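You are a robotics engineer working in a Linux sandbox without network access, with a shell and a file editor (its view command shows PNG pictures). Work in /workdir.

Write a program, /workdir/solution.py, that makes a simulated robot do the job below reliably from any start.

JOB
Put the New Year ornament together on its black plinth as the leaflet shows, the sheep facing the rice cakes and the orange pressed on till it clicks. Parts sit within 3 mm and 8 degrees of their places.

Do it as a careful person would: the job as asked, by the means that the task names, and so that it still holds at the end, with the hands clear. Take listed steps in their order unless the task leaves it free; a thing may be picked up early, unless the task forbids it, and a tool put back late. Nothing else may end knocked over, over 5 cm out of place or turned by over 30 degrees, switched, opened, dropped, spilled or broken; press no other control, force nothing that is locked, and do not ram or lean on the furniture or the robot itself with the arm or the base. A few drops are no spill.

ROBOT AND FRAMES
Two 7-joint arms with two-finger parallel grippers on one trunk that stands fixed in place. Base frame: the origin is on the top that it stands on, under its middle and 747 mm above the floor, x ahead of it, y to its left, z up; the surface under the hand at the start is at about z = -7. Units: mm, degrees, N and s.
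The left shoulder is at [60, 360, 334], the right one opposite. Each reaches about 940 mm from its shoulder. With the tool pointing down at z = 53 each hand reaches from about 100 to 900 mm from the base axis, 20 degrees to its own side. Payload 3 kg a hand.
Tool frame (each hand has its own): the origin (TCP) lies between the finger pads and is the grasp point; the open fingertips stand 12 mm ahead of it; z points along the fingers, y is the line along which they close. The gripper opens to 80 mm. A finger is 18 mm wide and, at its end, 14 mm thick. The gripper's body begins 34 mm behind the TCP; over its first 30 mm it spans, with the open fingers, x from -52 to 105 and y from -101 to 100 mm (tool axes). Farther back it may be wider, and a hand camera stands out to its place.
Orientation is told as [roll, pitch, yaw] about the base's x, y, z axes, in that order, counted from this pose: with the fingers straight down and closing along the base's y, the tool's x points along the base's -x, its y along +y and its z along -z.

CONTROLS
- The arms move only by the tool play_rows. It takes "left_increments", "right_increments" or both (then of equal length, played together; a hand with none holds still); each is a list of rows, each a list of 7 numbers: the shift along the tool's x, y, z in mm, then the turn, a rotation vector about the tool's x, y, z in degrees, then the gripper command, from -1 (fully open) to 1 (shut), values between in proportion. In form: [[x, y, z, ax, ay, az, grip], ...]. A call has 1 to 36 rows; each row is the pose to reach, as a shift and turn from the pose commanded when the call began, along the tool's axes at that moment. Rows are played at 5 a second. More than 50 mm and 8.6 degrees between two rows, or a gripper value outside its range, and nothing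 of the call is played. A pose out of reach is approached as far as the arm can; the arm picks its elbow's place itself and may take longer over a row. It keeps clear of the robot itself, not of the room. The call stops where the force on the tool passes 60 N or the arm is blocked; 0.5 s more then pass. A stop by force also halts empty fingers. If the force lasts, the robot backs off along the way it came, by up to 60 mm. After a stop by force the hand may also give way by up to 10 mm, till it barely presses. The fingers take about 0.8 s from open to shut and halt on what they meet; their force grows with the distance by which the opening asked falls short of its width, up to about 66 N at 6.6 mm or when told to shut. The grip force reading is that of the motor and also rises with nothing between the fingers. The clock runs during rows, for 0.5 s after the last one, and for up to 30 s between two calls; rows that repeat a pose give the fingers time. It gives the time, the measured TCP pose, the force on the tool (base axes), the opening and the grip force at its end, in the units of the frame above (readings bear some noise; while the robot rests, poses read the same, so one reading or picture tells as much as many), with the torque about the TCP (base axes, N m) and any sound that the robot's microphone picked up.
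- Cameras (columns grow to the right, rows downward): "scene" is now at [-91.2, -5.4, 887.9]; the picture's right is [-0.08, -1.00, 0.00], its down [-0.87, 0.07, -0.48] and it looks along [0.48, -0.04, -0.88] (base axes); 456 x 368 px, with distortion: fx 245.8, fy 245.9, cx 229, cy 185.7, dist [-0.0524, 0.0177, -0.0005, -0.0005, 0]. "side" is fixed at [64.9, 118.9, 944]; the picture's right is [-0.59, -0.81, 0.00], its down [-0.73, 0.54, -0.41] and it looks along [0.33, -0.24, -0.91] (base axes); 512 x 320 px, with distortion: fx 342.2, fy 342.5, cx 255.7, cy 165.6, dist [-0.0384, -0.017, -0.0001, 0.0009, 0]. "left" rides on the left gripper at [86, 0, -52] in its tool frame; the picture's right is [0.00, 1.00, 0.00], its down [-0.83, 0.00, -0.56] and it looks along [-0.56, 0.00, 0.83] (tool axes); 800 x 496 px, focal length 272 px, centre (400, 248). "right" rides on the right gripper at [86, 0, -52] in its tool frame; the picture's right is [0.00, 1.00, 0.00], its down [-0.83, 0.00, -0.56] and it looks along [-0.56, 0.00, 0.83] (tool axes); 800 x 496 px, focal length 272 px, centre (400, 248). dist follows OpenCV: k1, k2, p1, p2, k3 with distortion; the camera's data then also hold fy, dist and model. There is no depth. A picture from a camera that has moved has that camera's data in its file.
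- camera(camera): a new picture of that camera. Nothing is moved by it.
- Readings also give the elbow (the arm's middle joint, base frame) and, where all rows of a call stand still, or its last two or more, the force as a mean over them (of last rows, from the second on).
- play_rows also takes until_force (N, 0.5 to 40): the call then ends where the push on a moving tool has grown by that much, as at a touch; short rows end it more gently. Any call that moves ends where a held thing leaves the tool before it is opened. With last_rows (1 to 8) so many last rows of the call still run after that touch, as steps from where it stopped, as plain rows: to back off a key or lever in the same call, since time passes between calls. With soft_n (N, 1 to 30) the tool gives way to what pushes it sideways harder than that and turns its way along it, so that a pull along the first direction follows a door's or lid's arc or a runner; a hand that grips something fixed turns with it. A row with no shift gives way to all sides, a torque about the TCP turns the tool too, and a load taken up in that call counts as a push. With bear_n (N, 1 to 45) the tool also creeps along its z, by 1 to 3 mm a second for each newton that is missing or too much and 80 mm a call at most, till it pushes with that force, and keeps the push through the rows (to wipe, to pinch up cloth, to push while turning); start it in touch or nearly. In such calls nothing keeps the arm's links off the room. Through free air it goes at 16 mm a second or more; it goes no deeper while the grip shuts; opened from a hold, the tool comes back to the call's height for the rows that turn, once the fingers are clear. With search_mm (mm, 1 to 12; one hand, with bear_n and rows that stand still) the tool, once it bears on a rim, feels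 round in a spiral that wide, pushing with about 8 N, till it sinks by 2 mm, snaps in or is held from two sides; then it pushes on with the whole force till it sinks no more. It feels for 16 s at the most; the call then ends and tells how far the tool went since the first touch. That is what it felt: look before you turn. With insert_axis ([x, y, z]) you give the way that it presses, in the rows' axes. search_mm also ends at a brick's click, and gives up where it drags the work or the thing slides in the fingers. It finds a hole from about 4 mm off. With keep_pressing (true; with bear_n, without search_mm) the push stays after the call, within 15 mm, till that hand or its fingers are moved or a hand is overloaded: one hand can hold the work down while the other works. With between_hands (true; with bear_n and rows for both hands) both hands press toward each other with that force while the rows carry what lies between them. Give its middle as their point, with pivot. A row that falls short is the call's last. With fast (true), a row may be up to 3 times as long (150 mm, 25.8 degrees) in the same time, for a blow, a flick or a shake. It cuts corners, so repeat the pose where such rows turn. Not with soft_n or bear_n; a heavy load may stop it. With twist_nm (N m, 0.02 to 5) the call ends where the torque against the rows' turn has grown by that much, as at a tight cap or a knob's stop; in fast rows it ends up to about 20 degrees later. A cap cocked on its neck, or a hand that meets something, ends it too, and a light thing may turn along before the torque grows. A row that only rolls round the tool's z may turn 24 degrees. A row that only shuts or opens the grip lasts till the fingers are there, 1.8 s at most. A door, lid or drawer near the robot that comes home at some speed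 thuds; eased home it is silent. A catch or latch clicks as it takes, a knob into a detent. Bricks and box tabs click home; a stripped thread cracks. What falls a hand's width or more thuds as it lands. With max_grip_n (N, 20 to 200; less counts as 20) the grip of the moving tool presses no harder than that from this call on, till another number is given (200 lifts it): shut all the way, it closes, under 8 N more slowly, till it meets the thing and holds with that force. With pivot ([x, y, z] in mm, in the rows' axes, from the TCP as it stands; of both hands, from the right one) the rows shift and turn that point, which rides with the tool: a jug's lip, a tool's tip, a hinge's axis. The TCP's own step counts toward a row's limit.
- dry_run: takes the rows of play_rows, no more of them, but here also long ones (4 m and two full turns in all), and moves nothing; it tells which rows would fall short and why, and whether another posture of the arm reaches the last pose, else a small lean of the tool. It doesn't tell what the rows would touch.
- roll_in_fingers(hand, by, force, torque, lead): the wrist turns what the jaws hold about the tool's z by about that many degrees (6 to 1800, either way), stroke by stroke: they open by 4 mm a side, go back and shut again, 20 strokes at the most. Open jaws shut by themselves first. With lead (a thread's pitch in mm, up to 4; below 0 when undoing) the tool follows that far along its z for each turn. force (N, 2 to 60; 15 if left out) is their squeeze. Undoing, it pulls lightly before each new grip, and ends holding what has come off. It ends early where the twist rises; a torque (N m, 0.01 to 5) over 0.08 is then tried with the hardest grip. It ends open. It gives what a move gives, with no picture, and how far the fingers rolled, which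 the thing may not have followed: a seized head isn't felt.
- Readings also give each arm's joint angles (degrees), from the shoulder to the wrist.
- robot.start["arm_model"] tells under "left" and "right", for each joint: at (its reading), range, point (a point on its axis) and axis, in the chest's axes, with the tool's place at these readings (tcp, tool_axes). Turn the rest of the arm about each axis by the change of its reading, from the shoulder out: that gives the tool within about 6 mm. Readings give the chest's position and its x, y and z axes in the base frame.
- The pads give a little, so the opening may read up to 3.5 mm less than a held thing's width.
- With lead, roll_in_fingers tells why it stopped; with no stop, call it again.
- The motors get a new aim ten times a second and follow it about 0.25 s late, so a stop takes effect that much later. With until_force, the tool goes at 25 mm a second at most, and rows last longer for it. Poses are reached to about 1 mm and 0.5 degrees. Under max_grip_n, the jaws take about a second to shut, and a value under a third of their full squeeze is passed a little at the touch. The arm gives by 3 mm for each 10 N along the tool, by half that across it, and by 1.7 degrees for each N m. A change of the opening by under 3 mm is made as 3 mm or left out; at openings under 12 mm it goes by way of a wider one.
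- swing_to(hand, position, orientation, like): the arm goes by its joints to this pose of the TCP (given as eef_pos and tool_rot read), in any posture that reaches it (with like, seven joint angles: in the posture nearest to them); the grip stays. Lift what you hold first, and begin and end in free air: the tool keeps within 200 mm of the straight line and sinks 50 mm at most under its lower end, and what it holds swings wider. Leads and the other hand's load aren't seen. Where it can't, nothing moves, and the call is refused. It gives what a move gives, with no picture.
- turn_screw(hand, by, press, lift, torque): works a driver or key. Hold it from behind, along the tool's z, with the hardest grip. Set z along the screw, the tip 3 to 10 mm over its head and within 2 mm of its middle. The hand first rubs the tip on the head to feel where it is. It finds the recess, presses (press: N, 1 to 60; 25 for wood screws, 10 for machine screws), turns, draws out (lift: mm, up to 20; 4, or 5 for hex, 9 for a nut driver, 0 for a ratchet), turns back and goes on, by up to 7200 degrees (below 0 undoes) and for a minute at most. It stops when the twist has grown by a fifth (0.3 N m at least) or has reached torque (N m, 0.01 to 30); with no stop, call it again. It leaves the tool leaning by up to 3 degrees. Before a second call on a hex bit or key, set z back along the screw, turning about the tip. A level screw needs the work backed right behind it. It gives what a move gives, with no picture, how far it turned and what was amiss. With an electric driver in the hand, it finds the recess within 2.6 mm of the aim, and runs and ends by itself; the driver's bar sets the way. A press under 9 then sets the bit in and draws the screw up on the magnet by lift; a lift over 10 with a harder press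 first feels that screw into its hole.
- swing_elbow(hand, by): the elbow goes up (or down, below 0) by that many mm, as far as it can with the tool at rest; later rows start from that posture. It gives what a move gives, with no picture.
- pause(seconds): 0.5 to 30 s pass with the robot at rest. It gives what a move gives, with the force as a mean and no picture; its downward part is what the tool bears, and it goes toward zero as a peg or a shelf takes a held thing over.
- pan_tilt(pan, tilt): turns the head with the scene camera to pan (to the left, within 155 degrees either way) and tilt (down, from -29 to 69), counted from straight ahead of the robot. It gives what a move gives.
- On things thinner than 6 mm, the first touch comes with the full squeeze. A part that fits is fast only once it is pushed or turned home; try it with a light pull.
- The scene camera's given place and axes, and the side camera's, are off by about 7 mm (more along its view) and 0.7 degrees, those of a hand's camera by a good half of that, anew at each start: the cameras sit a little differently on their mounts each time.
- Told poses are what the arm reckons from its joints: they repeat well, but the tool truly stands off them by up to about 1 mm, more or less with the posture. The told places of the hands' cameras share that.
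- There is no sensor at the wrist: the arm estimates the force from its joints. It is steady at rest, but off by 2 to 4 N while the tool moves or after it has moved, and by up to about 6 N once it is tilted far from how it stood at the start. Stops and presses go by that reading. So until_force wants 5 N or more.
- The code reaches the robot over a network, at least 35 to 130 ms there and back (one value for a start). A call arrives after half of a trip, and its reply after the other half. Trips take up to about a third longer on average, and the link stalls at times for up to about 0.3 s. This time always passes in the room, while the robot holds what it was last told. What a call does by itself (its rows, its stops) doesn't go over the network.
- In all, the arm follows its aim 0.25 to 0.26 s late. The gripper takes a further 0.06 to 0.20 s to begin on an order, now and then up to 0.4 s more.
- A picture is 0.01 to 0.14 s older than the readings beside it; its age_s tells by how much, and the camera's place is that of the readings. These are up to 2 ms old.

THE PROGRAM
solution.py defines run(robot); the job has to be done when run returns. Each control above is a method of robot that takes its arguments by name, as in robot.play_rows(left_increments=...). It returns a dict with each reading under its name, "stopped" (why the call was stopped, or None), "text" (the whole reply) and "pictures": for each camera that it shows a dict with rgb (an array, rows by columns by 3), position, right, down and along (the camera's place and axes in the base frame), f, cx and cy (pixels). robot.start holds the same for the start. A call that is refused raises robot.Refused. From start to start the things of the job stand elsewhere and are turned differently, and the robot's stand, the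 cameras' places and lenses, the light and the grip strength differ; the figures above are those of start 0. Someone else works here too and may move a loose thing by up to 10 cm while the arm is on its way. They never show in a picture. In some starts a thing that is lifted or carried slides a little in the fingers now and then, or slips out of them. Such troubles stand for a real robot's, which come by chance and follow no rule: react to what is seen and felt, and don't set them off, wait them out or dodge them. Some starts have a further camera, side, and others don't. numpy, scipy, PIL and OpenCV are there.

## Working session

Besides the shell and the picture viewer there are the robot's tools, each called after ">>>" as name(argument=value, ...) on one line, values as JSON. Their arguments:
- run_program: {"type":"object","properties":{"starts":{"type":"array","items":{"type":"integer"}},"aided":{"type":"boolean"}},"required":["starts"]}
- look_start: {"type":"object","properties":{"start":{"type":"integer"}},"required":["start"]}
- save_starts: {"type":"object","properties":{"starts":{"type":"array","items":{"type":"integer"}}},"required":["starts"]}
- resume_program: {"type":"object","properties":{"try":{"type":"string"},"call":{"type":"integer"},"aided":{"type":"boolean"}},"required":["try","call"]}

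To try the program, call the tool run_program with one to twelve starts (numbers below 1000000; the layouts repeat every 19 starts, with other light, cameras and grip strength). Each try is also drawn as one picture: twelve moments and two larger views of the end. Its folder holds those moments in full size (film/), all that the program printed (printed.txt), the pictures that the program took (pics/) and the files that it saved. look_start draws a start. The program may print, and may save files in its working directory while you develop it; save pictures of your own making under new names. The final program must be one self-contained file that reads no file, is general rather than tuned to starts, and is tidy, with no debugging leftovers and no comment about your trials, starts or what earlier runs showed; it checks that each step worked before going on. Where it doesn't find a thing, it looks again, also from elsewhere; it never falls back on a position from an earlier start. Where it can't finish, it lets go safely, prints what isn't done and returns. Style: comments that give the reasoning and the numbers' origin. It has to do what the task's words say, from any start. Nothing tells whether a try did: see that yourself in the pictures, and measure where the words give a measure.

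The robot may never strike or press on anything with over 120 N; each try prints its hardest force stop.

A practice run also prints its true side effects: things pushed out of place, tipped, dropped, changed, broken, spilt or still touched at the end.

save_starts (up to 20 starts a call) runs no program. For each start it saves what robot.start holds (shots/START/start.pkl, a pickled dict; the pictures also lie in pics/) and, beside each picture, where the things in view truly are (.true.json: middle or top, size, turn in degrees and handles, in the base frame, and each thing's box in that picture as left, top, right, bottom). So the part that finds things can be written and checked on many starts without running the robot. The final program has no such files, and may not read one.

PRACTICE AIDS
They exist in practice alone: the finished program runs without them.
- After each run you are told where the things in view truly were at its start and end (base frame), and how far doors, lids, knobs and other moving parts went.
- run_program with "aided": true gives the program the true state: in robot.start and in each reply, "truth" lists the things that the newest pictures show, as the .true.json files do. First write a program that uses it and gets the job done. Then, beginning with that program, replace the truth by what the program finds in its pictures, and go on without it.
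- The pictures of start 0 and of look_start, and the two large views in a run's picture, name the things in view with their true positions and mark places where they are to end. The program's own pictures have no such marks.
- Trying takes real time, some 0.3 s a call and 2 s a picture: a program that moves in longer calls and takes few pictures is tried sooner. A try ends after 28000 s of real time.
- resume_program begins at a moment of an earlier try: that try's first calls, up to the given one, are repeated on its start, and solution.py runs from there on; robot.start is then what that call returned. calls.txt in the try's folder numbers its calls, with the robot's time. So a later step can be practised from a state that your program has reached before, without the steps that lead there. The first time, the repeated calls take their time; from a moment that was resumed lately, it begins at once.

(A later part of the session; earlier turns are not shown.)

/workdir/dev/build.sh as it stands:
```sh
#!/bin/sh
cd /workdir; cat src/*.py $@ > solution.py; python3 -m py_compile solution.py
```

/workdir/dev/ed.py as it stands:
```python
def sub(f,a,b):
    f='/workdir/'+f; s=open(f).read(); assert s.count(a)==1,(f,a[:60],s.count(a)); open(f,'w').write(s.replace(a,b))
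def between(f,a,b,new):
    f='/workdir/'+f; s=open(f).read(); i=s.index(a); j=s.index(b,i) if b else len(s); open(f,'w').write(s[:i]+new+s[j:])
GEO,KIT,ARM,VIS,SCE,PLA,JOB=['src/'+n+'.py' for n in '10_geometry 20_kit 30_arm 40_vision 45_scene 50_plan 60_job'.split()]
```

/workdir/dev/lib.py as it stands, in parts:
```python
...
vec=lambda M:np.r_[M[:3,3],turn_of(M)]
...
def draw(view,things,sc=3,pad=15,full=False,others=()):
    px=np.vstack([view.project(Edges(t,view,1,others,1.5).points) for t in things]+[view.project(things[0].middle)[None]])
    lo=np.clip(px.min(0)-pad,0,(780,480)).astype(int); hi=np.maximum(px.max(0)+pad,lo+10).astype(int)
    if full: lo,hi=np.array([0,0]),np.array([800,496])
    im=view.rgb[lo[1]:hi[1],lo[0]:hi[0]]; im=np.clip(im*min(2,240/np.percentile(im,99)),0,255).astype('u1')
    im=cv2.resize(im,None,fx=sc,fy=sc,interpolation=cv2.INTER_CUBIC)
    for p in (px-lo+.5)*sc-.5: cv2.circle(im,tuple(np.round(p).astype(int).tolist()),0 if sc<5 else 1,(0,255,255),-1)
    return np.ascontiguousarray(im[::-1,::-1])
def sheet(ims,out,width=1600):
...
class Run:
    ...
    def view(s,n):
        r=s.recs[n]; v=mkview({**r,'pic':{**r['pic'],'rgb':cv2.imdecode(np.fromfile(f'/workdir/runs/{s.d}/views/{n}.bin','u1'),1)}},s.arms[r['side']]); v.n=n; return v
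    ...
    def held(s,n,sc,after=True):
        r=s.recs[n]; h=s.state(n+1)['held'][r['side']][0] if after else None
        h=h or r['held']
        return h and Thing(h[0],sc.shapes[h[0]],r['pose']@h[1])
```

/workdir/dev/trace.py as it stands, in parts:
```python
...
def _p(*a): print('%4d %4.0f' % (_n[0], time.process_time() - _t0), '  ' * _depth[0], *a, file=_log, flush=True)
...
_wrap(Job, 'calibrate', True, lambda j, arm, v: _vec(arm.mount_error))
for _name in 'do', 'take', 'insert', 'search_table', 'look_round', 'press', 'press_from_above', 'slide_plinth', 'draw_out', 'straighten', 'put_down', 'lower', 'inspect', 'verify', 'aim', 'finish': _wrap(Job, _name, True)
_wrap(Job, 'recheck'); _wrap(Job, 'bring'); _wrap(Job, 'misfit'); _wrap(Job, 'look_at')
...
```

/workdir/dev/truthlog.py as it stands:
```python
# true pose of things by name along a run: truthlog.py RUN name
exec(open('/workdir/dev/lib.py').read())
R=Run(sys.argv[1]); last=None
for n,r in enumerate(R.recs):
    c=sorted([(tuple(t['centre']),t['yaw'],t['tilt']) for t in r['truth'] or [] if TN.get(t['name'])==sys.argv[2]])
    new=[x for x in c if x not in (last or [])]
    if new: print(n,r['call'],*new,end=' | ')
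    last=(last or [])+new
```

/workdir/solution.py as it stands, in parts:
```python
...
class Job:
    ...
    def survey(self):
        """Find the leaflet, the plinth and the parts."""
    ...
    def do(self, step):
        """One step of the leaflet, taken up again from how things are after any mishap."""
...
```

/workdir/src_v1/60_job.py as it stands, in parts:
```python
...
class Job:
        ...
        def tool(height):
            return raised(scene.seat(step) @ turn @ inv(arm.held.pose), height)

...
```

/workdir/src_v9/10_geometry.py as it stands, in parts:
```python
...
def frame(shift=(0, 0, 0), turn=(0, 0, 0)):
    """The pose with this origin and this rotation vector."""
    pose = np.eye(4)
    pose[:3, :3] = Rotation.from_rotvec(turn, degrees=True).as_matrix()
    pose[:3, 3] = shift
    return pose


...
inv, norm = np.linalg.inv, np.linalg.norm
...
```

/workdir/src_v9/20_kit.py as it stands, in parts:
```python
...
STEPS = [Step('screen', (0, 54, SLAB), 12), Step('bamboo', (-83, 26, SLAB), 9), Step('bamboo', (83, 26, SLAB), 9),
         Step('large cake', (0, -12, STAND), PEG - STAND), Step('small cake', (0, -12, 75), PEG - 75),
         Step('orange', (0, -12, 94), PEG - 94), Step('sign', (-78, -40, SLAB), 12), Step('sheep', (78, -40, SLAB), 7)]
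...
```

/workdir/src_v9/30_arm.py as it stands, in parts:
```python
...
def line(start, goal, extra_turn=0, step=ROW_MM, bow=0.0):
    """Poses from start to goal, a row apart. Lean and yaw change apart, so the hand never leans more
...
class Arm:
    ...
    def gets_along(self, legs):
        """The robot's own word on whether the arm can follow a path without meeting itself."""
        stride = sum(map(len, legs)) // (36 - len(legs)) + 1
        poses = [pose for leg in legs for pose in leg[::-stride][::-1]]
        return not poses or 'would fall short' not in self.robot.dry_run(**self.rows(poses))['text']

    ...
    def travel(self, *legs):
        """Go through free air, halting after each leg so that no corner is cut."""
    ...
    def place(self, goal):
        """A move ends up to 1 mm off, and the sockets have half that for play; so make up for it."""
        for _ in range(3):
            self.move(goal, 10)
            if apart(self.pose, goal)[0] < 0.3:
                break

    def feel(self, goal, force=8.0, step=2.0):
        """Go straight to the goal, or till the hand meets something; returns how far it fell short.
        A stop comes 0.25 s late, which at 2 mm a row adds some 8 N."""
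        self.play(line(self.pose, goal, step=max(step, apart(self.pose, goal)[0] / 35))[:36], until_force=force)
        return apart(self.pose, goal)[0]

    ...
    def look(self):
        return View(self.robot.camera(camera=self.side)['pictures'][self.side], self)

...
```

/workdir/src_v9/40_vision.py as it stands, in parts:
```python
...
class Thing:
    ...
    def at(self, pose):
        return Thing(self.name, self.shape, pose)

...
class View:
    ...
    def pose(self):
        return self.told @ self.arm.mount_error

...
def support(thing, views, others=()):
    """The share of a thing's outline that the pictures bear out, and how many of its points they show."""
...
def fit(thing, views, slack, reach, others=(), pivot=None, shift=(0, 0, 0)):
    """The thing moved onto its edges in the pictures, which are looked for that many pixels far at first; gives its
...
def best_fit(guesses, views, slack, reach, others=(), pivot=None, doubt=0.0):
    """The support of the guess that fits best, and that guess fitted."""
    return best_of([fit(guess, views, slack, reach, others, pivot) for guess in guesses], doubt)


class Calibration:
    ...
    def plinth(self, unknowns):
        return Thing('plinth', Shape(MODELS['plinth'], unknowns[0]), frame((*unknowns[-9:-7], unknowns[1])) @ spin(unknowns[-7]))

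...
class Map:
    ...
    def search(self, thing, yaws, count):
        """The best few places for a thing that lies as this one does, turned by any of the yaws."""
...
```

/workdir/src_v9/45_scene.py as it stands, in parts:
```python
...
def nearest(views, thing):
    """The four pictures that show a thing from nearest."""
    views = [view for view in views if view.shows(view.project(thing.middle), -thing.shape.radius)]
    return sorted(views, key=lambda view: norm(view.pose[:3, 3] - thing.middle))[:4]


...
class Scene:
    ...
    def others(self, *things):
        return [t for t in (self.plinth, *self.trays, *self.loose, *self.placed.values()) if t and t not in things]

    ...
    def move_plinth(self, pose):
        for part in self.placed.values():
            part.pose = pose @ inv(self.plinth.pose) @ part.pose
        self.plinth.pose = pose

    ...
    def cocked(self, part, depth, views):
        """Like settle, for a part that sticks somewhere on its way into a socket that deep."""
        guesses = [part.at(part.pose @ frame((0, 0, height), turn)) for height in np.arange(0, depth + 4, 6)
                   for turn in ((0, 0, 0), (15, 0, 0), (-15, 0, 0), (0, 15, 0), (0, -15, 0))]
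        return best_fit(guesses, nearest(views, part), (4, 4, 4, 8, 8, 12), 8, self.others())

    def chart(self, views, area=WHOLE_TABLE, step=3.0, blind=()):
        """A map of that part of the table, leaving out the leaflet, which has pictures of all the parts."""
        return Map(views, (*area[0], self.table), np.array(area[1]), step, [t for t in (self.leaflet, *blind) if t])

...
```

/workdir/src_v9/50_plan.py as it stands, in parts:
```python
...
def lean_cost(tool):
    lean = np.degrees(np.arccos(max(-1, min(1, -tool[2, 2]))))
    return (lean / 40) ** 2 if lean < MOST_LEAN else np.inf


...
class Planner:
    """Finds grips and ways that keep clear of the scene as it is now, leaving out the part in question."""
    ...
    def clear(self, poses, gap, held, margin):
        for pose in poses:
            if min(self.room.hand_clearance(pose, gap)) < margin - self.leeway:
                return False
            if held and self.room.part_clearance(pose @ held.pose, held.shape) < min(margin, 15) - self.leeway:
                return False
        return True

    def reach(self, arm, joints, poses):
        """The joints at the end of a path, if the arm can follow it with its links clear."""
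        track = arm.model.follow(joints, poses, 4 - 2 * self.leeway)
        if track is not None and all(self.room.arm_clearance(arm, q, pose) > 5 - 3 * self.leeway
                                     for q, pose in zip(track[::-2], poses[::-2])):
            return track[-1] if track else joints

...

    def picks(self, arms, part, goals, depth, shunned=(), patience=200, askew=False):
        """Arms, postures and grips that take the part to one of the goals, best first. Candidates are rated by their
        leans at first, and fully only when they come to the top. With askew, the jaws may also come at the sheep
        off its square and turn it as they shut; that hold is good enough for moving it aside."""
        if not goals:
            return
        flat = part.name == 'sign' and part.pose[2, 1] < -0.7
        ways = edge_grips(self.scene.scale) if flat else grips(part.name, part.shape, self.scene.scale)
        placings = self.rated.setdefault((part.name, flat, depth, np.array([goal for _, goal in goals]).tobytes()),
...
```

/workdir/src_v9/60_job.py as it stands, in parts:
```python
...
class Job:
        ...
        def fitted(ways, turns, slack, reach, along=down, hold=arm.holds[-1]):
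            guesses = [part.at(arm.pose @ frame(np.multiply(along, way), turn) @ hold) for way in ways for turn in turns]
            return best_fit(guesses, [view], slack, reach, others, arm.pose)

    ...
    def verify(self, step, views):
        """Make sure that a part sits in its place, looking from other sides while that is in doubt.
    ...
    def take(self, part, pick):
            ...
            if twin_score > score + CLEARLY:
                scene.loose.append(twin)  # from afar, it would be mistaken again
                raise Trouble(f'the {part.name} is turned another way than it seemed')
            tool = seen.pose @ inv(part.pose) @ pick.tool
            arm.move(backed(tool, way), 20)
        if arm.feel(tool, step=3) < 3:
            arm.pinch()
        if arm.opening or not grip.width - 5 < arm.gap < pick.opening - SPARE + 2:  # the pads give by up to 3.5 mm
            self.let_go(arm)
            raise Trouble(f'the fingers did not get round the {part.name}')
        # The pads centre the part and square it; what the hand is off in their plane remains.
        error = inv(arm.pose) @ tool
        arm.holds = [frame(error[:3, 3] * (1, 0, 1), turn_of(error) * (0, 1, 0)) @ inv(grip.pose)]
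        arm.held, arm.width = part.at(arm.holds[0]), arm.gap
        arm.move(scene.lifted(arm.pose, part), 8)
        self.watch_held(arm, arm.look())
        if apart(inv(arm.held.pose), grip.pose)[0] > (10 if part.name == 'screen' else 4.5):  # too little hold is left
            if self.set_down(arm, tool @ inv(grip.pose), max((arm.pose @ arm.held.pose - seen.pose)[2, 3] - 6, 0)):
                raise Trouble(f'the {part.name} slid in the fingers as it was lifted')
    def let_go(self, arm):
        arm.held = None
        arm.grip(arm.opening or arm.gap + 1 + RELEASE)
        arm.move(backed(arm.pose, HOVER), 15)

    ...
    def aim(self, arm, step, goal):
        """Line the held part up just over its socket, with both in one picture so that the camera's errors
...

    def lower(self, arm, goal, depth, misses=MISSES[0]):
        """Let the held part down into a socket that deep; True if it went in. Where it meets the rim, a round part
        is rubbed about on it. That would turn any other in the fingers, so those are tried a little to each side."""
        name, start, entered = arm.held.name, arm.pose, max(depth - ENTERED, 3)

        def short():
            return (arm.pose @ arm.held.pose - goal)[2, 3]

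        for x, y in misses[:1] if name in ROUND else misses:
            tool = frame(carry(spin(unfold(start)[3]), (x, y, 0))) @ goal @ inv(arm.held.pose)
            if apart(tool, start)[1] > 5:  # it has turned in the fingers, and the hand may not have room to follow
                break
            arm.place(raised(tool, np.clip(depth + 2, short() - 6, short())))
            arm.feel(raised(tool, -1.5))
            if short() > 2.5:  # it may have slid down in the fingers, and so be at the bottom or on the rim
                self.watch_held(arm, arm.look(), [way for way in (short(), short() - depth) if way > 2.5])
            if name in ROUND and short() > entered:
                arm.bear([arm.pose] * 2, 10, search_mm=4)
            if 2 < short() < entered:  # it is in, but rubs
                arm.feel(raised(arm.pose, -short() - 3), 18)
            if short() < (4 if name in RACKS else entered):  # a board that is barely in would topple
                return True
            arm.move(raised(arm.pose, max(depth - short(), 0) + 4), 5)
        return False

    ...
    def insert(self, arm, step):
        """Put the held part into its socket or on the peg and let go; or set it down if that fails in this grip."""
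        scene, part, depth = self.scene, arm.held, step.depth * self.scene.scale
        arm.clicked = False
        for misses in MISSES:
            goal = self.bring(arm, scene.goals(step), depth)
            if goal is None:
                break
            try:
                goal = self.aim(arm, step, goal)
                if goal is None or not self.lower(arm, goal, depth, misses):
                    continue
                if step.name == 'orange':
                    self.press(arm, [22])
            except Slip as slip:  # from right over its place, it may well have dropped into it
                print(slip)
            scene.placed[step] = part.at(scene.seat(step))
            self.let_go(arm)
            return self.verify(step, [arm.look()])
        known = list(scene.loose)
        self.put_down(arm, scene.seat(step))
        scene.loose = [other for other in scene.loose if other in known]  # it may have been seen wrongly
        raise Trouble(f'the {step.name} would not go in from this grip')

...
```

```bash
cd /workdir && export OMP_NUM_THREADS=1 OPENBLAS_NUM_THREADS=1; cat > /tmp/e.py <<'E'
exec(open('/workdir/dev/ed.py').read())
sub(SCE,'''        guesses = [part.at(part.pose @ frame((0, 0, height), turn)) for height in np.arange(0, depth + 4, 6)
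                   for turn in ((0, 0, 0), (15, 0, 0), (-15, 0, 0), (0, 15, 0), (0, -15, 0))]
''','''        tilt = min(15, np.degrees(depth / np.ptp(part.shape.corners[:, 0])))  # with one end on the rim
        guesses = [part.at(part.pose @ frame((0, 0, height), turn)) for height in np.arange(0, depth + 4, 6)
                   for turn in ((0, 0, 0), (tilt, 0, 0), (-tilt, 0, 0), (0, tilt, 0), (0, -tilt, 0))]
''')
sub(PLA,'''    def picks(self, arms, part,''','''    def dips(self, arm, goal, depth):
        """Ways to get the held screen into its slot corner first, as poses of the tool. Tipped by 6 degrees, it dips
        one corner in 5 mm short of the slot's end, slides on to 3 mm past that, and is levelled about the corner."""
        for end in 1, -1:
            corner = frame((end * arm.held.shape.corners[:, 0].max(), 0, 0))
            poses = [goal @ corner @ frame((end * x, 0, depth + z), (0, end * tilt, 0)) @ inv(arm.held.pose @ corner)
                     for x, z, tilt in ((-5, 5, 6), (-5, -5, 6), (2, -5, 6), (3, -5, 0))]
            if self.clear(poses, arm.gap, None, 3) and self.reach(arm, arm.joints, poses) is not None:
                yield poses

    def picks(self, arms, part,''')
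sub(JOB,'''    def lower(self, arm, goal, depth,''','''    def dip(self, arm, goal, depth):
        """The camera sees the held screen edge on, and may have it some millimetres wrong lengthwise. So it goes in corner
        first and draws the light plinth along by the slot's end, which lines the two up. Gives the goal as it is then."""
        scene, start = self.scene, arm.pose
        for poses in sorted(Planner(scene, leeway=1.5).dips(arm, goal, depth), key=lambda poses: lean_cost(poses[0])):
            if arm.gets_along([poses]):
                arm.place(poses[0])
                if all(arm.feel(pose) < 3.5 for pose in poses[1:]):
                    drawn = frame((poses[-1] @ arm.held.pose - goal)[:3, 3] * (1, 1, 0))
                    scene.move_plinth(drawn @ scene.plinth.pose)
                    return drawn @ goal
                arm.travel(line(arm.pose, poses[0], step=5), line(poses[0], start, step=5))
                break
        return goal

    def lower(self, arm, goal, depth,''')
sub(JOB,'''                goal = self.aim(arm, step, goal)
''','''                goal = self.aim(arm, step, goal)
                if goal is not None and step.name == 'screen':
                    goal = self.dip(arm, goal, depth)
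''')
sub(JOB,'''            self.let_go(arm)
            return self.verify(step, [arm.look()])
        known''','''            self.let_go(arm)
            return self.verify(step, [] if step.name == 'screen' else [arm.look()])  # edge on, a cocked screen looks right
        known''')
E
python3 /tmp/e.py; sed -i "s/'put_down', 'lower',/'put_down', 'dip', 'lower',/" dev/trace.py; cat > /tmp/ck.py <<'E'
exec(open('/workdir/dev/lib.py').read())
R=Run('039_start6'); 
for ns in (146,147,148),(148,149,150):
    sc=R.scene(150); part=sc.placed.pop(STEPS[0]); vs=[R.view(n) for n in ns]
    t=time.time(); s,seen=sc.cocked(part,12,vs); print(s,vec(inv(part.pose)@seen.pose),time.time()-t)
E
python3 /tmp/ck.py; grep -n "def move_plinth" -A8 src/45_scene.py; grep -n "def goals" -A22 src/45_scene.py
```

```text
0.32387238887047476 [ 0.25 -0.98  5.68 -0.12 -7.33  0.12] 2.695831775665283
0.3059494370716578 [ 3.75  0.65  5.35  0.02 -7.93 -1.07] 2.1444876194000244
72:    def move_plinth(self, pose):
73-        for part in self.placed.values():
74-            part.pose = pose @ inv(self.plinth.pose) @ part.pose
75-        self.plinth.pose = pose
76-
77-    def grounded(self, thing):
78-        """The thing let down on to the table or, if it is a part, on to what is under most of its middle."""
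79-        eye = np.array((*thing.middle[:2], self.table + 1000))
80-        rays = np.array(list(itertools.product((-9, 0, 9), (-9, 0, 9), [-1000])), float)
51:    def goals(self, step):
52-        """The poses in which a part may be let go at its seat, each with a cost."""
53-        seat = self.seat(step)
54-        goals = [(0, pose) for pose in turned(step.name, seat)]
55-        if step.name == 'sheep':
56-            # The bamboo behind it is in the way of an upright hand. Tipped forward on its front edge by up
57-            # to 14 degrees, the sheep's base still fits its shallow socket, and falls back into it.
58-            edge = frame((0, -10.7 * self.scale, 0))
59-            goals += [(1 + tip / 10, seat @ frame((0, 0.5, 0)) @ edge @ frame(turn=(tip, 0, 0)) @ inv(edge)) for tip in (8, 11, 14)]
60-        return goals
61-
62-    def lifted(self, tool, part):
63-        """Where the hand goes with a part that it has just gripped: out of any rack or socket, or off the peg."""
64-        on_peg = norm(carry(inv(self.plinth.pose), part.middle)[:2] - np.multiply((0, -12), self.scale)) < 10
65-        return raised(tool, 65 if on_peg else 30)
66-
67-    def missing(self):
68-        """The names of the parts whose places aren't known."""
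69-        wanted = collections.Counter(step.name for step in STEPS)
70-        return list((wanted - collections.Counter(part.name for part in self.others())).elements())
71-
72-    def move_plinth(self, pose):
73-        for part in self.placed.values():
```

```bash
cd /workdir && export OMP_NUM_THREADS=1 OPENBLAS_NUM_THREADS=1; cat > /tmp/ck.py <<'E'
exec(open('/workdir/dev/lib.py').read())
R=Run('039_start6'); ims=[]
for ns in (146,147,148),(148,149,150):
    sc=R.scene(150); part=sc.placed.pop(STEPS[0]); vs=[R.view(n) for n in ns]
    s,seen=sc.cocked(part,12,vs); print(s,vec(inv(part.pose)@seen.pose))
    ims+=[draw(v,[seen],2) for v in vs]
    for lean in -3,0,3:
      for x in -3,0,3:
        s,seen=fit(part.at(part.pose@frame((x,0,6),(lean,-7,0))),vs,(2,1,2,2,2,2),5,sc.others(),part.pose); print('   ',lean,x,round(s,2),vec(inv(part.pose)@seen.pose),[round(support(seen,[v],sc.others())[0],2) for v in vs])
sheet(ims,'v/a.png')
E
python3 /tmp/ck.py | sed 's/np.float64//g'
```

```text
0.32387238887047476 [ 0.25 -0.98  5.68 -0.12 -7.33  0.12]
    -3 -3 0.19 [-2.93 -0.07  5.03 -2.94 -7.09  0.32] [(0.2), (0.18), (0.19)]
    -3 0 0.2 [ 1.07  0.09  5.22 -3.16 -7.31 -0.17] [(0.16), (0.23), (0.21)]
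    -3 3 0.29 [ 4.45  0.06  5.97 -2.88 -7.23  0.14] [(0.33), (0.23), (0.29)]
    0 -3 0.34 [-2.15 -0.18  5.33  0.22 -6.99  0.71] [(0.35), (0.31), (0.34)]
    0 0 0.31 [-0.06 -0.21  5.54  0.15 -7.11  0.55] [(0.33), (0.24), (0.35)]
    0 3 0.42 [ 6.48 -0.9   6.68  0.12 -7.51 -0.32] [(0.46), (0.41), (0.38)]
    3 -3 0.1 [-3.46  0.08  5.77  2.59 -5.73 -1.13] [(0.11), (0.1), (0.1)]
    3 0 0.11 [ 0.54 -0.    5.47  3.06 -7.08  0.74] [(0.1), (0.06), (0.17)]
    3 3 0.11 [ 4.32 -0.2   5.96  2.99 -7.37  0.22] [(0.11), (0.12), (0.11)]
0.3059494370716578 [ 3.75  0.65  5.35  0.02 -7.93 -1.07]
    -3 -3 0.19 [-2.14  0.23  4.53 -3.34 -7.47 -0.63] [(0.22), (0.19), (0.15)]
    -3 0 0.2 [ 0.79  0.33  5.15 -3.1  -7.19  0.1 ] [(0.21), (0.24), (0.14)]
    -3 3 0.26 [ 3.21  0.07  5.51 -3.22 -6.9   0.55] [(0.24), (0.3), (0.24)]
    0 -3 0.27 [-2.34 -0.04  4.97 -0.07 -6.96  0.56] [(0.36), (0.22), (0.2)]
    0 0 0.3 [ 0.1  -0.09  5.15 -0.22 -7.03  0.44] [(0.38), (0.28), (0.24)]
    0 3 0.34 [ 5.1  -0.15  5.7  -0.29 -7.43 -0.25] [(0.33), (0.38), (0.31)]
    3 -3 0.08 [-2.37 -0.01  4.97  2.84 -7.09  0.1 ] [(0.1), (0.09), (0.06)]
    3 0 0.13 [ 1.33 -0.2   5.34  2.76 -7.4  -0.05] [(0.17), (0.08), (0.13)]
    3 3 0.15 [ 4.08 -0.13  5.41  2.58 -7.29  0.07] [(0.17), (0.11), (0.17)]
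```

View /workdir/v/a.png

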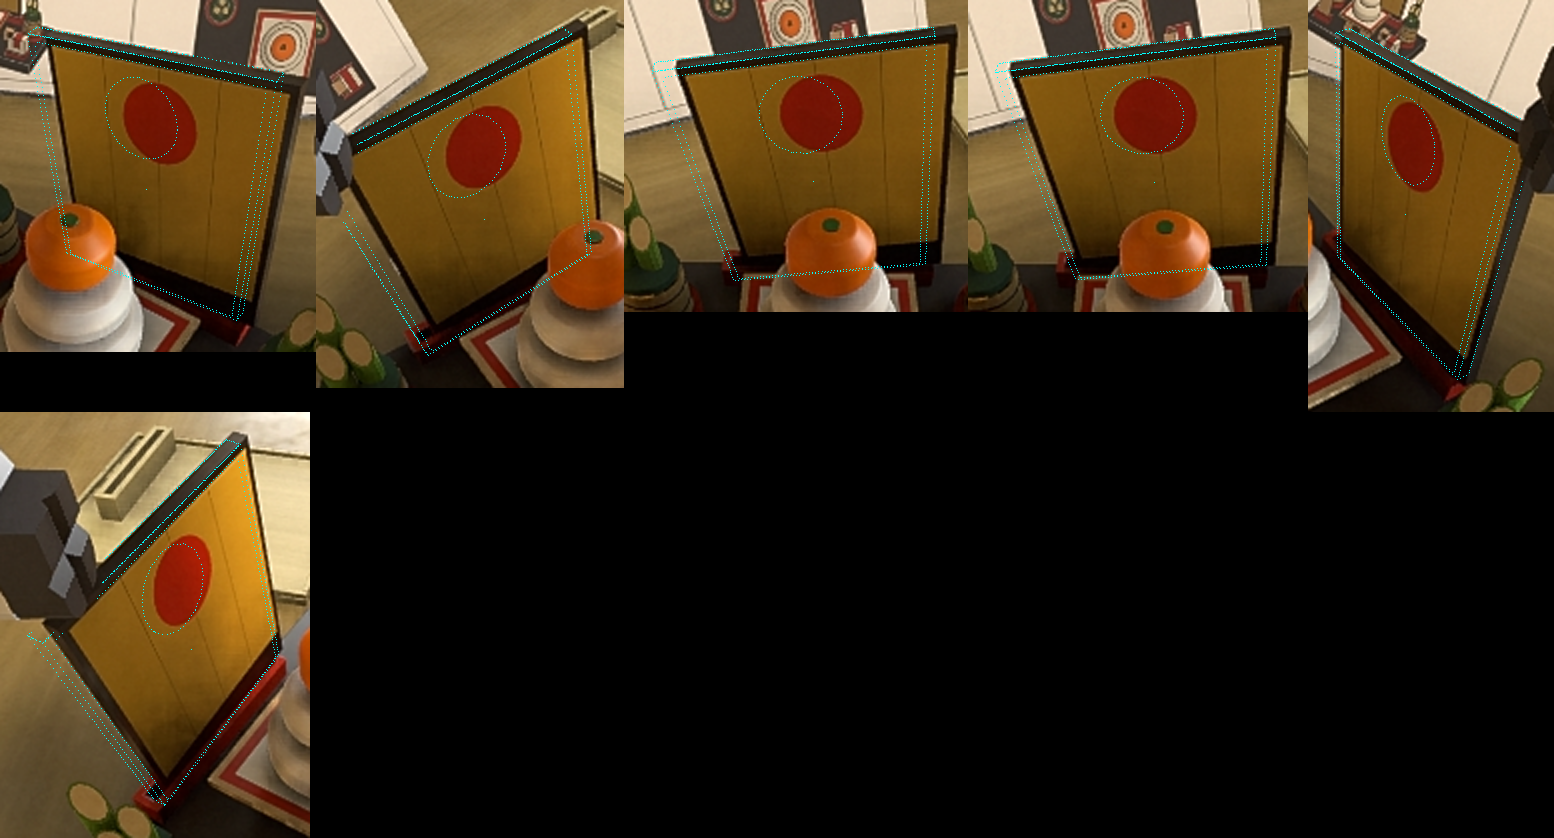

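```bash
cd /workdir && export OMP_NUM_THREADS=1 OPENBLAS_NUM_THREADS=1; cat > /tmp/e.py <<'E'
exec(open('/workdir/dev/ed.py').read())
between(SCE,'''        tilt = min(15, np.degrees(depth''','''    def chart(''','''        def fitted(poses):
            return best_fit([part.at(pose) for pose in poses], nearest(views, part), (4, 4, 4, 8, 8, 12), 8, self.others())

        tilt = min(15, np.degrees(depth / np.ptp(part.shape.corners[:, 0])))  # with one end on the rim
        turns = (0, 0, 0), (tilt, 0, 0), (-tilt, 0, 0), (0, tilt, 0), (0, -tilt, 0)
        rough = fitted(part.pose @ frame((0, 0, height), turn) for height in np.arange(0, depth + 4, 6) for turn in turns)[1]
        return fitted(rough.pose @ frame((x, 0, 0)) for x in range(-9, 10, 3))  # it may have slid along there

''')
E
python3 /tmp/e.py; cat > /tmp/ck.py <<'E'
exec(open('/workdir/dev/lib.py').read())
R=Run('039_start6'); 
for ns in (146,147,148),(148,149,150):
    sc=R.scene(150); part=sc.placed.pop(STEPS[0]); vs=[R.view(n) for n in ns]
    t=time.time(); s,seen=sc.cocked(part,12,vs); print(s,vec(inv(part.pose)@seen.pose),time.time()-t)
E
python3 /tmp/ck.py; cat /tmp/forceslide.py | head -30; grep -n "dev_run" dev/*.py | head
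```

```text
0.5814393229414349 [ 7.94 -0.34  6.18 -0.25 -7.6  -0.44] 3.4235846996307373
0.5851497655067345 [ 7.96 -0.22  6.15 -0.25 -7.57 -0.35] 2.8980355262756348

# dev only: force a slide before the screen and another before the sheep
_forced = []
_ps = plinth_shift
_adv = Job.advance
def _advance(self, step, attempt):
    if step.name in ('screen', 'sheep') and step.name not in _forced:
        _forced.append(step.name)
        scene = self.scene
        start, around = scene.plinth.pose, [*scene.trays, *scene.loose, scene.leaflet]
        shifts = sorted((carry(spin(a), (44, 0, 0)) for a in range(0, 360, 20)), key=lambda shift: norm(start[:2, 3] + shift[:2] - (getattr(self, 'home', None) if step.name == 'sheep' else (330, 0))))
        self.home = start[:2, 3].copy()
        for shift in shifts:
            scene.move_plinth(frame(shift) @ start)
            ok = min(map(scene.plinth.distance, around)) > 10
            scene.move_plinth(start)
            if ok:
                _p('FORCED SLIDE', shift)
                try: return self.slide_plinth(shift)
                finally: self.slid = False
    return _adv(self, step, attempt)
Job.advance = _advance
dev/trace.py:91:    try: (globals().get('dev_run') or _run)(_Robot(robot))
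```

```bash
cd /workdir && cat > /tmp/diptest.py <<'E'

# dev only: put the screen in again and again with a wrong aim
_bias = [(0, 0)]
_aim0 = Job.aim
def _aim1(self, arm, step, goal):
    goal = _aim0(self, arm, step, goal)
    if goal is None: return None
    x, a = _bias[0]; _bias[0] = (0, 0)
    return goal @ frame((x, 0, 0), (0, a, 0))
Job.aim = _aim1
def _assemble(self):
    self.survey()
    step = STEPS[0]
    for b in (0, 0), (3.5, 0), (-3.5, 0), (2, 2), (-2, -2), (-3, 2), (3, -2):
        _bias[0] = b; _p('BIAS', b)
        self.touches.clear()
        self.do(step)
        self.scene.loose.append(self.scene.placed.pop(step))
Job.assemble = _assemble
E
dev/build.sh dev/trace.py /tmp/diptest.py
```

```text
(no output)
```

>>> run_program(starts=[6,4,16,1], aided=true)

```text
start 6: the program ran to its end; ended at 462 s after 380 calls; force stops 0; side effects: none; picture: runs/040_start6/film.png
truly, at the start (base frame, mm): ornament plinth middle [274.0, -64.0, 46.0], turned -106.0 degrees; large rice cake middle [295.0, 161.0, 13.0], turned -81.0 degrees; small rice cake middle [360.0, -244.0, 11.0], turned -86.0 degrees; gold screen middle [472.0, -298.0, 56.0], turned -86.0 degrees; bamboo decoration middle [255.0, 242.0, 40.0], turned -170.0 degrees; bamboo decoration middle [438.0, -337.0, 40.0], turned 97.0 degrees; greeting sign middle [383.0, 176.0, 32.0], turned -81.0 degrees; clay sheep middle [429.0, -228.0, 21.0], turned -28.0 degrees; wooden orange middle [345.0, 308.0, 8.0], turned 33.0 degrees; ornament leaflet middle [592.0, 2.0, 129.0], turned -79.0 degrees; rice cake board middle [330.0, 205.0, 8.0], turned -81.0 degrees; blue t-shirt middle [414.0, 499.0, 8.0], its own corners (two of the hem, then the upper outer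 ends) [[529.0, 541.0, 8.0], [539.0, 475.0, 5.0], [454.0, 431.0, 6.0], [435.0, 576.0, 8.0]], the middle of its top edge [537.0, 519.0, 4.0], 27% lying open; yuzu soap middle [610.0, 534.0, 8.0], turned -81.0 degrees; gold screen board middle [410.0, -283.0, 8.0], turned -86.0 degrees
truly, at the end (base frame, mm): ornament plinth middle [274.0, -65.0, 46.0], turned -106.0 degrees; large rice cake middle [295.0, 161.0, 13.0], turned -81.0 degrees; small rice cake middle [360.0, -244.0, 11.0], turned -86.0 degrees; gold screen middle [323.0, -79.0, 70.0], turned -106.0 degrees; bamboo decoration middle [255.0, 242.0, 40.0], turned -170.0 degrees; bamboo decoration middle [437.0, -337.0, 40.0], turned 97.0 degrees; greeting sign middle [383.0, 176.0, 32.0], turned -81.0 degrees; clay sheep middle [429.0, -228.0, 21.0], turned -27.0 degrees; wooden orange middle [345.0, 308.0, 8.0], turned 33.0 degrees
Not done: the screen is not in its place; the bamboo is not in its place; the bamboo is not in its place; the large cake is not in its place; the small cake is not in its place; the orange is not in its place; the sign is not in its place; the sheep is not in its place; the orange was not heard to click

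start 4: the program ran to its end; ended at 570 s after 439 calls; force stops 0; side effects: none; picture: runs/040_start4/film.png
truly, at the start (base frame, mm): ornament plinth middle [318.0, 1.0, 47.0], turned 164.0 degrees; large rice cake middle [335.0, 158.0, 14.0], turned -98.0 degrees; small rice cake middle [249.0, -276.0, 12.0], turned -86.0 degrees; gold screen middle [361.0, -331.0, 57.0], turned -86.0 degrees; bamboo decoration middle [298.0, 304.0, 35.0], turned -76.0 degrees; bamboo decoration middle [315.0, -359.0, 41.0], turned -33.0 degrees; greeting sign middle [424.0, 145.0, 33.0], turned -98.0 degrees; clay sheep middle [229.0, -389.0, 22.0], turned 8.0 degrees; wooden orange middle [507.0, 255.0, 9.0], turned 15.0 degrees; ornament leaflet middle [569.0, -64.0, 130.0], turned -101.0 degrees; blue t-shirt middle [544.0, 423.0, 9.0], its own corners (two of the hem, then the upper outer ends) [[667.0, 429.0, 9.0], [657.0, 363.0, 6.0], [563.0, 347.0, 7.0], [587.0, 491.0, 9.0]], the middle of its top edge [668.0, 406.0, 5.0], 27% lying open; yuzu soap middle [742.0, 399.0, 27.0], turned 85.0 degrees; rice cake board middle [383.0, 189.0, 9.0], turned -98.0 degrees
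truly, at the end (base frame, mm): ornament plinth middle [315.0, 2.0, 47.0], turned 164.0 degrees; large rice cake middle [335.0, 158.0, 14.0], turned -98.0 degrees; small rice cake middle [249.0, -276.0, 12.0], turned -86.0 degrees; gold screen middle [301.0, -47.0, 71.0], turned 164.0 degrees; bamboo decoration middle [298.0, 304.0, 35.0], turned -76.0 degrees; bamboo decoration middle [315.0, -359.0, 41.0], turned -33.0 degrees; greeting sign middle [424.0, 145.0, 33.0], turned -98.0 degrees; clay sheep middle [229.0, -389.0, 22.0], turned 8.0 degrees; wooden orange middle [507.0, 255.0, 9.0], turned 15.0 degrees
Not done: the screen is not in its place; the bamboo is not in its place; the bamboo is not in its place; the large cake is not in its place; the small cake is not in its place; the orange is not in its place; the sign is not in its place; the sheep is not in its place; the orange was not heard to click

start 16: the program ran to its end; ended at 617 s after 456 calls; force stops 0; side effects: none; picture: runs/040_start16/film.png
truly, at the start (base frame, mm): ornament plinth middle [285.0, 115.0, 41.0], turned 17.0 degrees; large rice cake middle [319.0, 306.0, 9.0], turned -108.0 degrees; small rice cake middle [212.0, -63.0, 7.0], turned -109.0 degrees; gold screen middle [294.0, -154.0, 51.0], turned -109.0 degrees; bamboo decoration middle [418.0, 443.0, 30.0], turned -96.0 degrees; bamboo decoration middle [176.0, -221.0, 30.0], turned 171.0 degrees; greeting sign middle [403.0, 279.0, 28.0], turned -108.0 degrees; clay sheep middle [253.0, -114.0, 17.0], turned -56.0 degrees; wooden orange middle [496.0, 344.0, 4.0], turned -174.0 degrees; ornament leaflet middle [543.0, 74.0, 125.0], turned -107.0 degrees; blue t-shirt middle [570.0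, 565.0, 3.0], its own corners (two of the hem, then the upper outer ends) [[692.0, 557.0, 4.0], [675.0, 493.0, 1.0], [580.0, 487.0, 2.0], [619.0, 627.0, 4.0]], the middle of its top edge [690.0, 535.0, 0.0], 27% lying open; rice cake board middle [370.0, 328.0, 3.0], turned -108.0 degrees; yuzu soap middle [764.0, 519.0, 5.0], turned -104.0 degrees
truly, at the end (base frame, mm): ornament plinth middle [289.0, 117.0, 41.0], turned 16.0 degrees; large rice cake middle [319.0, 306.0, 9.0], turned -108.0 degrees; small rice cake middle [212.0, -63.0, 7.0], turned -109.0 degrees; gold screen middle [275.0, 165.0, 64.0], turned 16.0 degrees; bamboo decoration middle [418.0, 443.0, 30.0], turned -96.0 degrees; bamboo decoration middle [176.0, -221.0, 30.0], turned 171.0 degrees; greeting sign middle [403.0, 279.0, 28.0], turned -108.0 degrees; clay sheep middle [253.0, -114.0, 17.0], turned -56.0 degrees; wooden orange middle [496.0, 344.0, 4.0], turned -174.0 degrees
screen: the screen does not sit in its place
Not done: the screen is not in its place; the bamboo is not in its place; the bamboo is not in its place; the large cake is not in its place; the small cake is not in its place; the orange is not in its place; the sign is not in its place; the sheep is not in its place; the orange was not heard to click

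start 1: the program ran to its end; ended at 563 s after 494 calls; force stops 0; side effects: none; picture: runs/040_start1/film.png
truly, at the start (base frame, mm): ornament plinth middle [216.0, 79.0, 49.0], turned 108.0 degrees; large rice cake middle [253.0, 262.0, 15.0], turned -80.0 degrees; small rice cake middle [308.0, -136.0, 13.0], turned -84.0 degrees; gold screen middle [428.0, -187.0, 60.0], turned -84.0 degrees; bamboo decoration middle [292.0, 417.0, 37.0], turned 134.0 degrees; bamboo decoration middle [536.0, -224.0, 13.0], turned -90.0 degrees; greeting sign middle [345.0, 278.0, 35.0], turned -80.0 degrees; clay sheep middle [374.0, -139.0, 23.0], turned 100.0 degrees; wooden orange middle [305.0, 134.0, 11.0], turned 82.0 degrees; ornament leaflet middle [553.0, 99.0, 130.0], turned -82.0 degrees; rice cake board middle [289.0, 309.0, 9.0], turned -80.0 degrees; blue t-shirt middle [368.0, 582.0, 9.0], its own corners (two of the hem, then the upper outer ends) [[482.0, 627.0, 9.0], [494.0, 561.0, 6.0], [409.0, 516.0, 7.0], [386.0, 659.0, 9.0]], the middle of its top edge [490.0, 606.0, 5.0], 27% lying open; gold screen board middle [362.0, -174.0, 9.0], turned -84.0 degrees; yuzu soap middle [563.0, 622.0, 9.0], turned -80.0 degrees
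truly, at the end (base frame, mm): ornament plinth middle [220.0, 67.0, 49.0], turned 110.0 degrees; large rice cake middle [253.0, 262.0, 15.0], turned -80.0 degrees; small rice cake middle [308.0, -136.0, 13.0], turned -84.0 degrees; gold screen middle [170.0, 48.0, 74.0], turned 110.0 degrees; bamboo decoration middle [292.0, 417.0, 37.0], turned 134.0 degrees; bamboo decoration middle [536.0, -224.0, 13.0], turned -90.0 degrees; greeting sign middle [345.0, 278.0, 35.0], turned -80.0 degrees; clay sheep middle [374.0, -139.0, 23.0], turned 100.0 degrees; wooden orange middle [305.0, 134.0, 11.0], turned 82.0 degrees
Not done: the screen is not in its place; the bamboo is not in its place; the bamboo is not in its place; the large cake is not in its place; the small cake is not in its place; the orange is not in its place; the sign is not in its place; the sheep is not in its place; the orange was not heard to click
```

```bash
cd /workdir && cat > /tmp/dipstat.py <<'E'
import sys,re
for d in sys.argv[1:]:
    print(d); row=''; on=None
    for l in open(f'runs/{d}/trace.txt'):
        l=re.sub(' +',' ',l)
        if 'BIAS' in l: print(row); row=l.split('BIAS')[1].strip()+' '
        if '> dip' in l: on='d'; row+=' dip:'
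        if '> lower' in l: on='l'; row+=' low:'
        if on and 'until_force' in l:
            F=re.search(r'F \[(.*?)\]',l).group(1); z=re.search(r'pos \[(.*?)\]',l).group(1).split(',')[2]
            row+=('T' if 'changed by' in l else '.')+'%.0f '%float(z)
        if '< dip' in l or '< lower' in l: on=None
        if '< lower' in l: row+=l.split()[-1]
        if '> straighten' in l: row+=' STRAIGHTEN'
        if ' ! ' in l: row+=' !'+l.split(' ! ')[1].strip()[:50]
        if '= misfit' in l: row+=' m' if 'None' not in l else ' mNone'
    print(row)
E
python3 /tmp/dipstat.py 040_start6 040_start4 040_start16 040_start1;  python3 dev/truthlog.py 040_start16 screen | tr '|' '\n' | awk '{printf "%s:%s%s ", $1,$5,$7}' | sed 's/\.0),/z/g; s/)//g'
```

```text
040_start6

(0, 0)  dip:.110 .109 .106  low:T100 True m
(3.5, 0)  dip:.108 .109 .104  low:.98 True m
(-3.5, 0)  dip:.109 .110 .104  low:T101 .100 True m
(2, 2)  dip:.109 .109 .105  low:.99 True m
(-2, -2)  dip:.109 .109 .105  low:T100 True m
(-3, 2)  dip:.109 .110 .104  low:.98 True m STRAIGHTEN m m
(3, -2)  dip:.109 .110 .105  low:T99 True m
040_start4

(0, 0)  dip:.111 .110 .105  low:.100 True m
(3.5, 0)  dip:.111 .110 .106  low:.99 True m
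(-3.5, 0)  dip:.110 .112 .106  low:.100 True m
(2, 2)  dip:.110 .110 .106  low:T101 True m
(-2, -2)  dip:.110 .110 .106  low:.100 True m STRAIGHTEN m m STRAIGHTEN mNone m m mNone m STRAIGHTEN mNone m m m
(-3, 2)  dip:.110 .110 .106  low:.100 True m
(3, -2)  dip:.111 .112 .106  low:T101 True m
040_start16

(0, 0)  dip:.103 .104 .99  low:T92 True m
(3.5, 0)  dip:.104 .103 .99  low:.93 True m
(-3.5, 0)  dip:T108  low:T104 T103 True mNone mNone mNone !verify the screen does not sit in its place !insert the screen does not sit in its place dip:.103 .103 .99  low:.93 True m STRAIGHTEN m m
(2, 2)  dip:.104 .104 .99  low:T94 True m
(-2, -2)  dip:.103 .104 .99  low:.94 True m
(-3, 2)  dip:.104 .104 .99  low:T94 True m
(3, -2)  dip:.104 .104 .99  low:T94 True m
040_start1

(0, 0)  dip:.117 .117 .112  low:.104 True m
(3.5, 0)  dip:.116 .118 .112  low:.105 True m
(-3.5, 0)  dip:.117 .117 .113  low:T105 True m
(2, 2)  dip:.117 .117 .112  low:.106 True m
(-2, -2)  dip:.117 .118 T116  low:T118 T118 T117 T117 T116 T117 T116 False dip:.118 .117 .114  low:T107 True m
(-3, 2)  dip:.117 .120 T116  low:T117 T117 T117 T116 T116 T116 T116 False dip:T122  low:T114 T115 .106 True m
(3, -2)  dip:.116 .117 .112  low:.105 True m
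0:51z0 20:81z0 21:189z0 22:100z0 23:83z0 24:64z0 28:94z0 29:155z0 30:100z0 31:82z1 32:64z0 36:95z0 37:154z0 38:101z0 39:81z0 40:75z0 41:75z1 42:70z7 51:100z7 52:155z1 53:101z0 54:81z0 55:64z3 58:64z0 62:94z0 63:154z0 64:101z0 65:81z0 66:64z0 70:95z0 71:154z0 72:101z0 73:82z0 74:64z0 78:94z0 79:156z0 80:101z0 81:82z0 86:94z0 87:155z0 88:101z0 89:81z1 90:64z0 : 
```

```bash
cd /workdir && for d in 040_start6 040_start4 040_start16 040_start1; do python3 dev/truthlog.py $d plinth | sed 's/\.0//g' | cut -c1-600; echo; done; python3 dev/truthlog.py 040_start4 screen | tr '|' '\n' | awk '{printf "%s:%s%s ", $1,$5,$7}' | sed 's/\.0),/z/g; s/)//g'; echo;  python3 dev/truthlog.py 040_start1 screen | tr '|' '\n' | awk '{printf "%s:%s%s%s%s ", $1,$3,$4,$5,$7}' | sed 's/\.0),/z/g; s/)//g; s/\.0//g; s/((//g'; echo; grep -n "BIAS (-2, -2)" -A75 runs/040_start1/trace.txt | grep -v "fit fitted\|= feel" | sed -E 's/ +/ /g' | cut -c1-190 | sed -n '8,36p'
```

```text
0 11 ((274, -64, 46), -106, 0) | 24 118 ((274, -65, 46), -106, 0) | 

0 11 ((318, 1, 47), 164, 0) | 25 128 ((317, 1, 47), 164, 0) | 33 169 ((310, 3, 47), 164, 0) | 41 208 ((316, 2, 47), 164, 0) | 81 394 ((320, 1, 47), 164, 0) | 89 435 ((315, 2, 47), 164, 0) | 

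0 11 ((285, 115, 41), 17, 0) | 24 124 ((284, 115, 41), 17, 0) | 32 167 ((291, 117, 41), 17, 0) | 55 275 ((289, 116, 41), 16, 0) | 66 328 ((289, 116, 41), 17, 0) | 74 368 ((289, 117, 41), 17, 0) | 86 424 ((284, 115, 41), 16, 0) | 90 450 ((289, 117, 41), 16, 0) | 

0 11 ((216, 79, 49), 108, 0) | 24 121 ((217, 76, 49), 108, 0) | 40 201 ((219, 70, 49), 108, 0) | 48 240 ((220, 69, 49), 109, 0) | 74 375 ((221, 64, 49), 110, 0) | 94 488 ((220, 67, 49), 110, 0) | 

0:57z0 21:87z0 22:162z0 23:106z0 24:87z0 25:71z0 29:101z0 30:163z0 31:107z0 32:88z0 33:71z0 37:101z0 38:162z0 39:108z1 40:88z1 45:101z0 46:162z1 47:106z0 48:88z0 54:162z0 57:71z3 60:71z2 66:71z2 73:71z0 74:71z0 77:100z0 78:162z0 79:107z1 80:88z0 81:71z0 85:100z0 86:161z0 87:107z0 88:88z0 : 
0:428,-187,60z0 20:427,-187,91z0 21:166,61,170z0 22:166,60,111z0 23:166,61,93z1 24:167,59,74z0 28:167,59,105z0 29:167,59,170z1 30:165,59,112z0 31:167,59,92z1 32:167,60,74z0 36:167,60,104z0 38:166,58,112z1 39:167,59,93z0 40:169,54,74z0 44:169,54,105z0 45:168,53,170z0 46:169,51,111z1 47:170,53,93z0 48:170,52,74z0 52:170,52,103z0 53:170,51,170z0 54:169,52,112z0 55:169,51,92z1 56:171,48,87z1 57:171,49,87z1 58:172,46,86z0 59:170,47,86z0 60:172,48,85z1 61:170,50,85z1 62:173,44,85z1 63:170,51,170z2 64:170,49,112z3 65:170,51,93z3 66:169,52,74z0 70:170,52,105z0 71:170,51,169z0 72:170,50,112z0 73:170,50,92z1 74:170,51,87z1 75:170,52,87z1 76:171,49,86z0 77:169,51,86z0 78:171,52,86z0 79:169,53,86z0 80:171,48,86z0 81:170,52,171z2 82:169,51,112z2 83:171,46,94z2 84:171,47,84z2 85:170,49,84z2 86:171,46,74z0 90:171,46,104z0 91:172,45,170z1 92:171,45,111z1 93:171,45,92z1 94:170,48,74z0 : 
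279- 252 111 play r 2 [-0. 0. 0. 0. 0. -0. 1.] {'max_grip_n': 20} | pos [170.0, 52.8, 105.4] F [-0.2, 1.8, 0.5] gap 5.9 18.7 | 
280- 253 111 play r 2 [-0. 0. 0. 0. 0. -0. 1.] {'max_grip_n': 200} | pos [169.9, 52.8, 105.4] F [-0.3, 1.5, 1.9] gap 5.9 37.4 | 
284- 255 112 = watch_held right view52 -> 0.50 [-0.79 0.12 88.01 -0.03 -0.05 0.49 0. ]
285- 255 112 = fetch screen[169.4 52.8 18.3 0. 0. 108.6] ((0, [169.4 52.8 18.3 -71.4 0. 0. 0. ])) -> True 
286- 255 112 > insert right screen
289- 259 112 = watch_held right view53 -> 0.61 [-0.95 0.16 87.92 0.04 0.07 0.47 -0. ]
290- 259 112 = recheck (view53) -> () 
291- 260 112 = bring right ((0, [169.4 52.8 18.3 -71.4 0. 0. 0. ])) -> [169.4 52.8 18.3 -71.4 0. 0. 0. ] 
292- 260 112 > aim right screen [169.4 52.8 18.3 -71.4 0. 0. 0. ]
295- 261 113 = watch_held right view54 -> 0.52 [-0.89 -0.13 87.98 0.05 0.04 0.62 -0. ]
296- 261 113 = watch_plinth view54 screen -> 0.62 plinth[220. 69.3 -1.7 0. 0. 108.6]
297- 262 113 play r 5 [ 0.9 -0.2 19.5 -0.1 0.1 -0.1 1. ] {'until_force': 8.0} | pos [169.4, 51.6, 123.5] F [-0.1, 0.2, 0.5] gap 5.9 36.8 | 
302- 263 113 = watch_held right view55 -> 0.49 [-0.59 -0.05 87.94 -0.03 0.1 0.15 -0. ]
303- 263 114 = watch_plinth view55 screen -> 0.64 plinth[220.1 69.9 -1.5 0. 0. 108.6]
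304- 263 114 < aim -> [169.5 52.8 18.3 -71.4 0. 0. 0. ] 
305- 263 114 > dip right [ 170.1 50.9 18.3 108.6 -168.7 -56.9 0. ] 11.88
306- 268 114 play r 6 [-1. 0.1 10.2 -0.2 -0.1 -0. 1. ] {'until_force': 8.0} | pos [170.4, 51.2, 117.3] F [-0.2, 2.3, -0.5] gap 5.9 36.4 | 
308- 269 114 play r 4 [-7.1 0.3 -1.4 0. 0.3 -0. 1. ] {'until_force': 8.0} | pos [167.6, 58.4, 118.4] F [-1.3, -0.4, -1.2] gap 5.9 36.8 | 
310- 270 114 play r 6 [ 8.4 -0.1 5.8 0.1 -5.7 0.1 1. ] {'until_force': 8.0} | pos [169.5, 53.5, 116.0] F [-0.9, -0.7, -1.2] gap 5.9 37.4 | the force on the tool changed by as much as w 
312- 272 114 < dip -> [ 170.1 50.9 18.3 108.6 -168.7 -56.9 0. ] 
313- 272 114 > lower right [ 170.1 50.9 18.3 108.6 -168.7 -56.9 0. ] 11.88 [7]
314- 276 114 play r 8 [-0.1 -0.1 15.7 -0. 0.1 -0. 1. ] {'until_force': 8.0} | pos [171.6, 47.7, 118.0] F [-0.9, 1.4, -0.4] gap 5.9 37.2 | the force on the tool changed by as much as w 
320- 277 114 = watch_held right view56 -> 0.52 [-0.46 0.03 87.93 -0.07 0.05 -0.09 0. ]
321- 282 114 play r 8 [ 0.8 -0.3 14.6 0. -0.3 0. 1. ] {'until_force': 8.0} | pos [170.7, 49.0, 118.0] F [-1.1, 0.4, -0.9] gap 5.9 36.4 | the force on the tool changed by as much as w 
328- 283 115 = watch_held right view57 -> 0.49 [-0.49 -0.08 87.93 -0.01 0.02 -0.02 0. ]
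329- 288 115 play r 8 [ 0.1 -0.8 15.1 -0. -0.3 -0.1 1. ] {'until_force': 8.0} | pos [171.8, 46.7, 116.9] F [-0.7, 0.5, -0.7] gap 5.9 36.8 | the force on the tool changed by as much as w 
336- 289 116 = watch_held right view58 -> 0.45 [-0.37 -0.08 87.68 -0.01 -0.14 -0.37 0. ]
337- 293 116 play r 8 [ 0.7 -0.2 15.3 -0.1 0.1 -0.1 1. ] {'until_force': 8.0} | pos [170.6, 47.8, 117.1] F [-1.2, 1.4, 1.0] gap 5.9 36.8 | the force on the tool changed by as much as w 
344- 294 117 = watch_held right view59 -> 0.49 [-0.32 -0.17 87.62 0.01 -0.08 -0.53 0. ]
```

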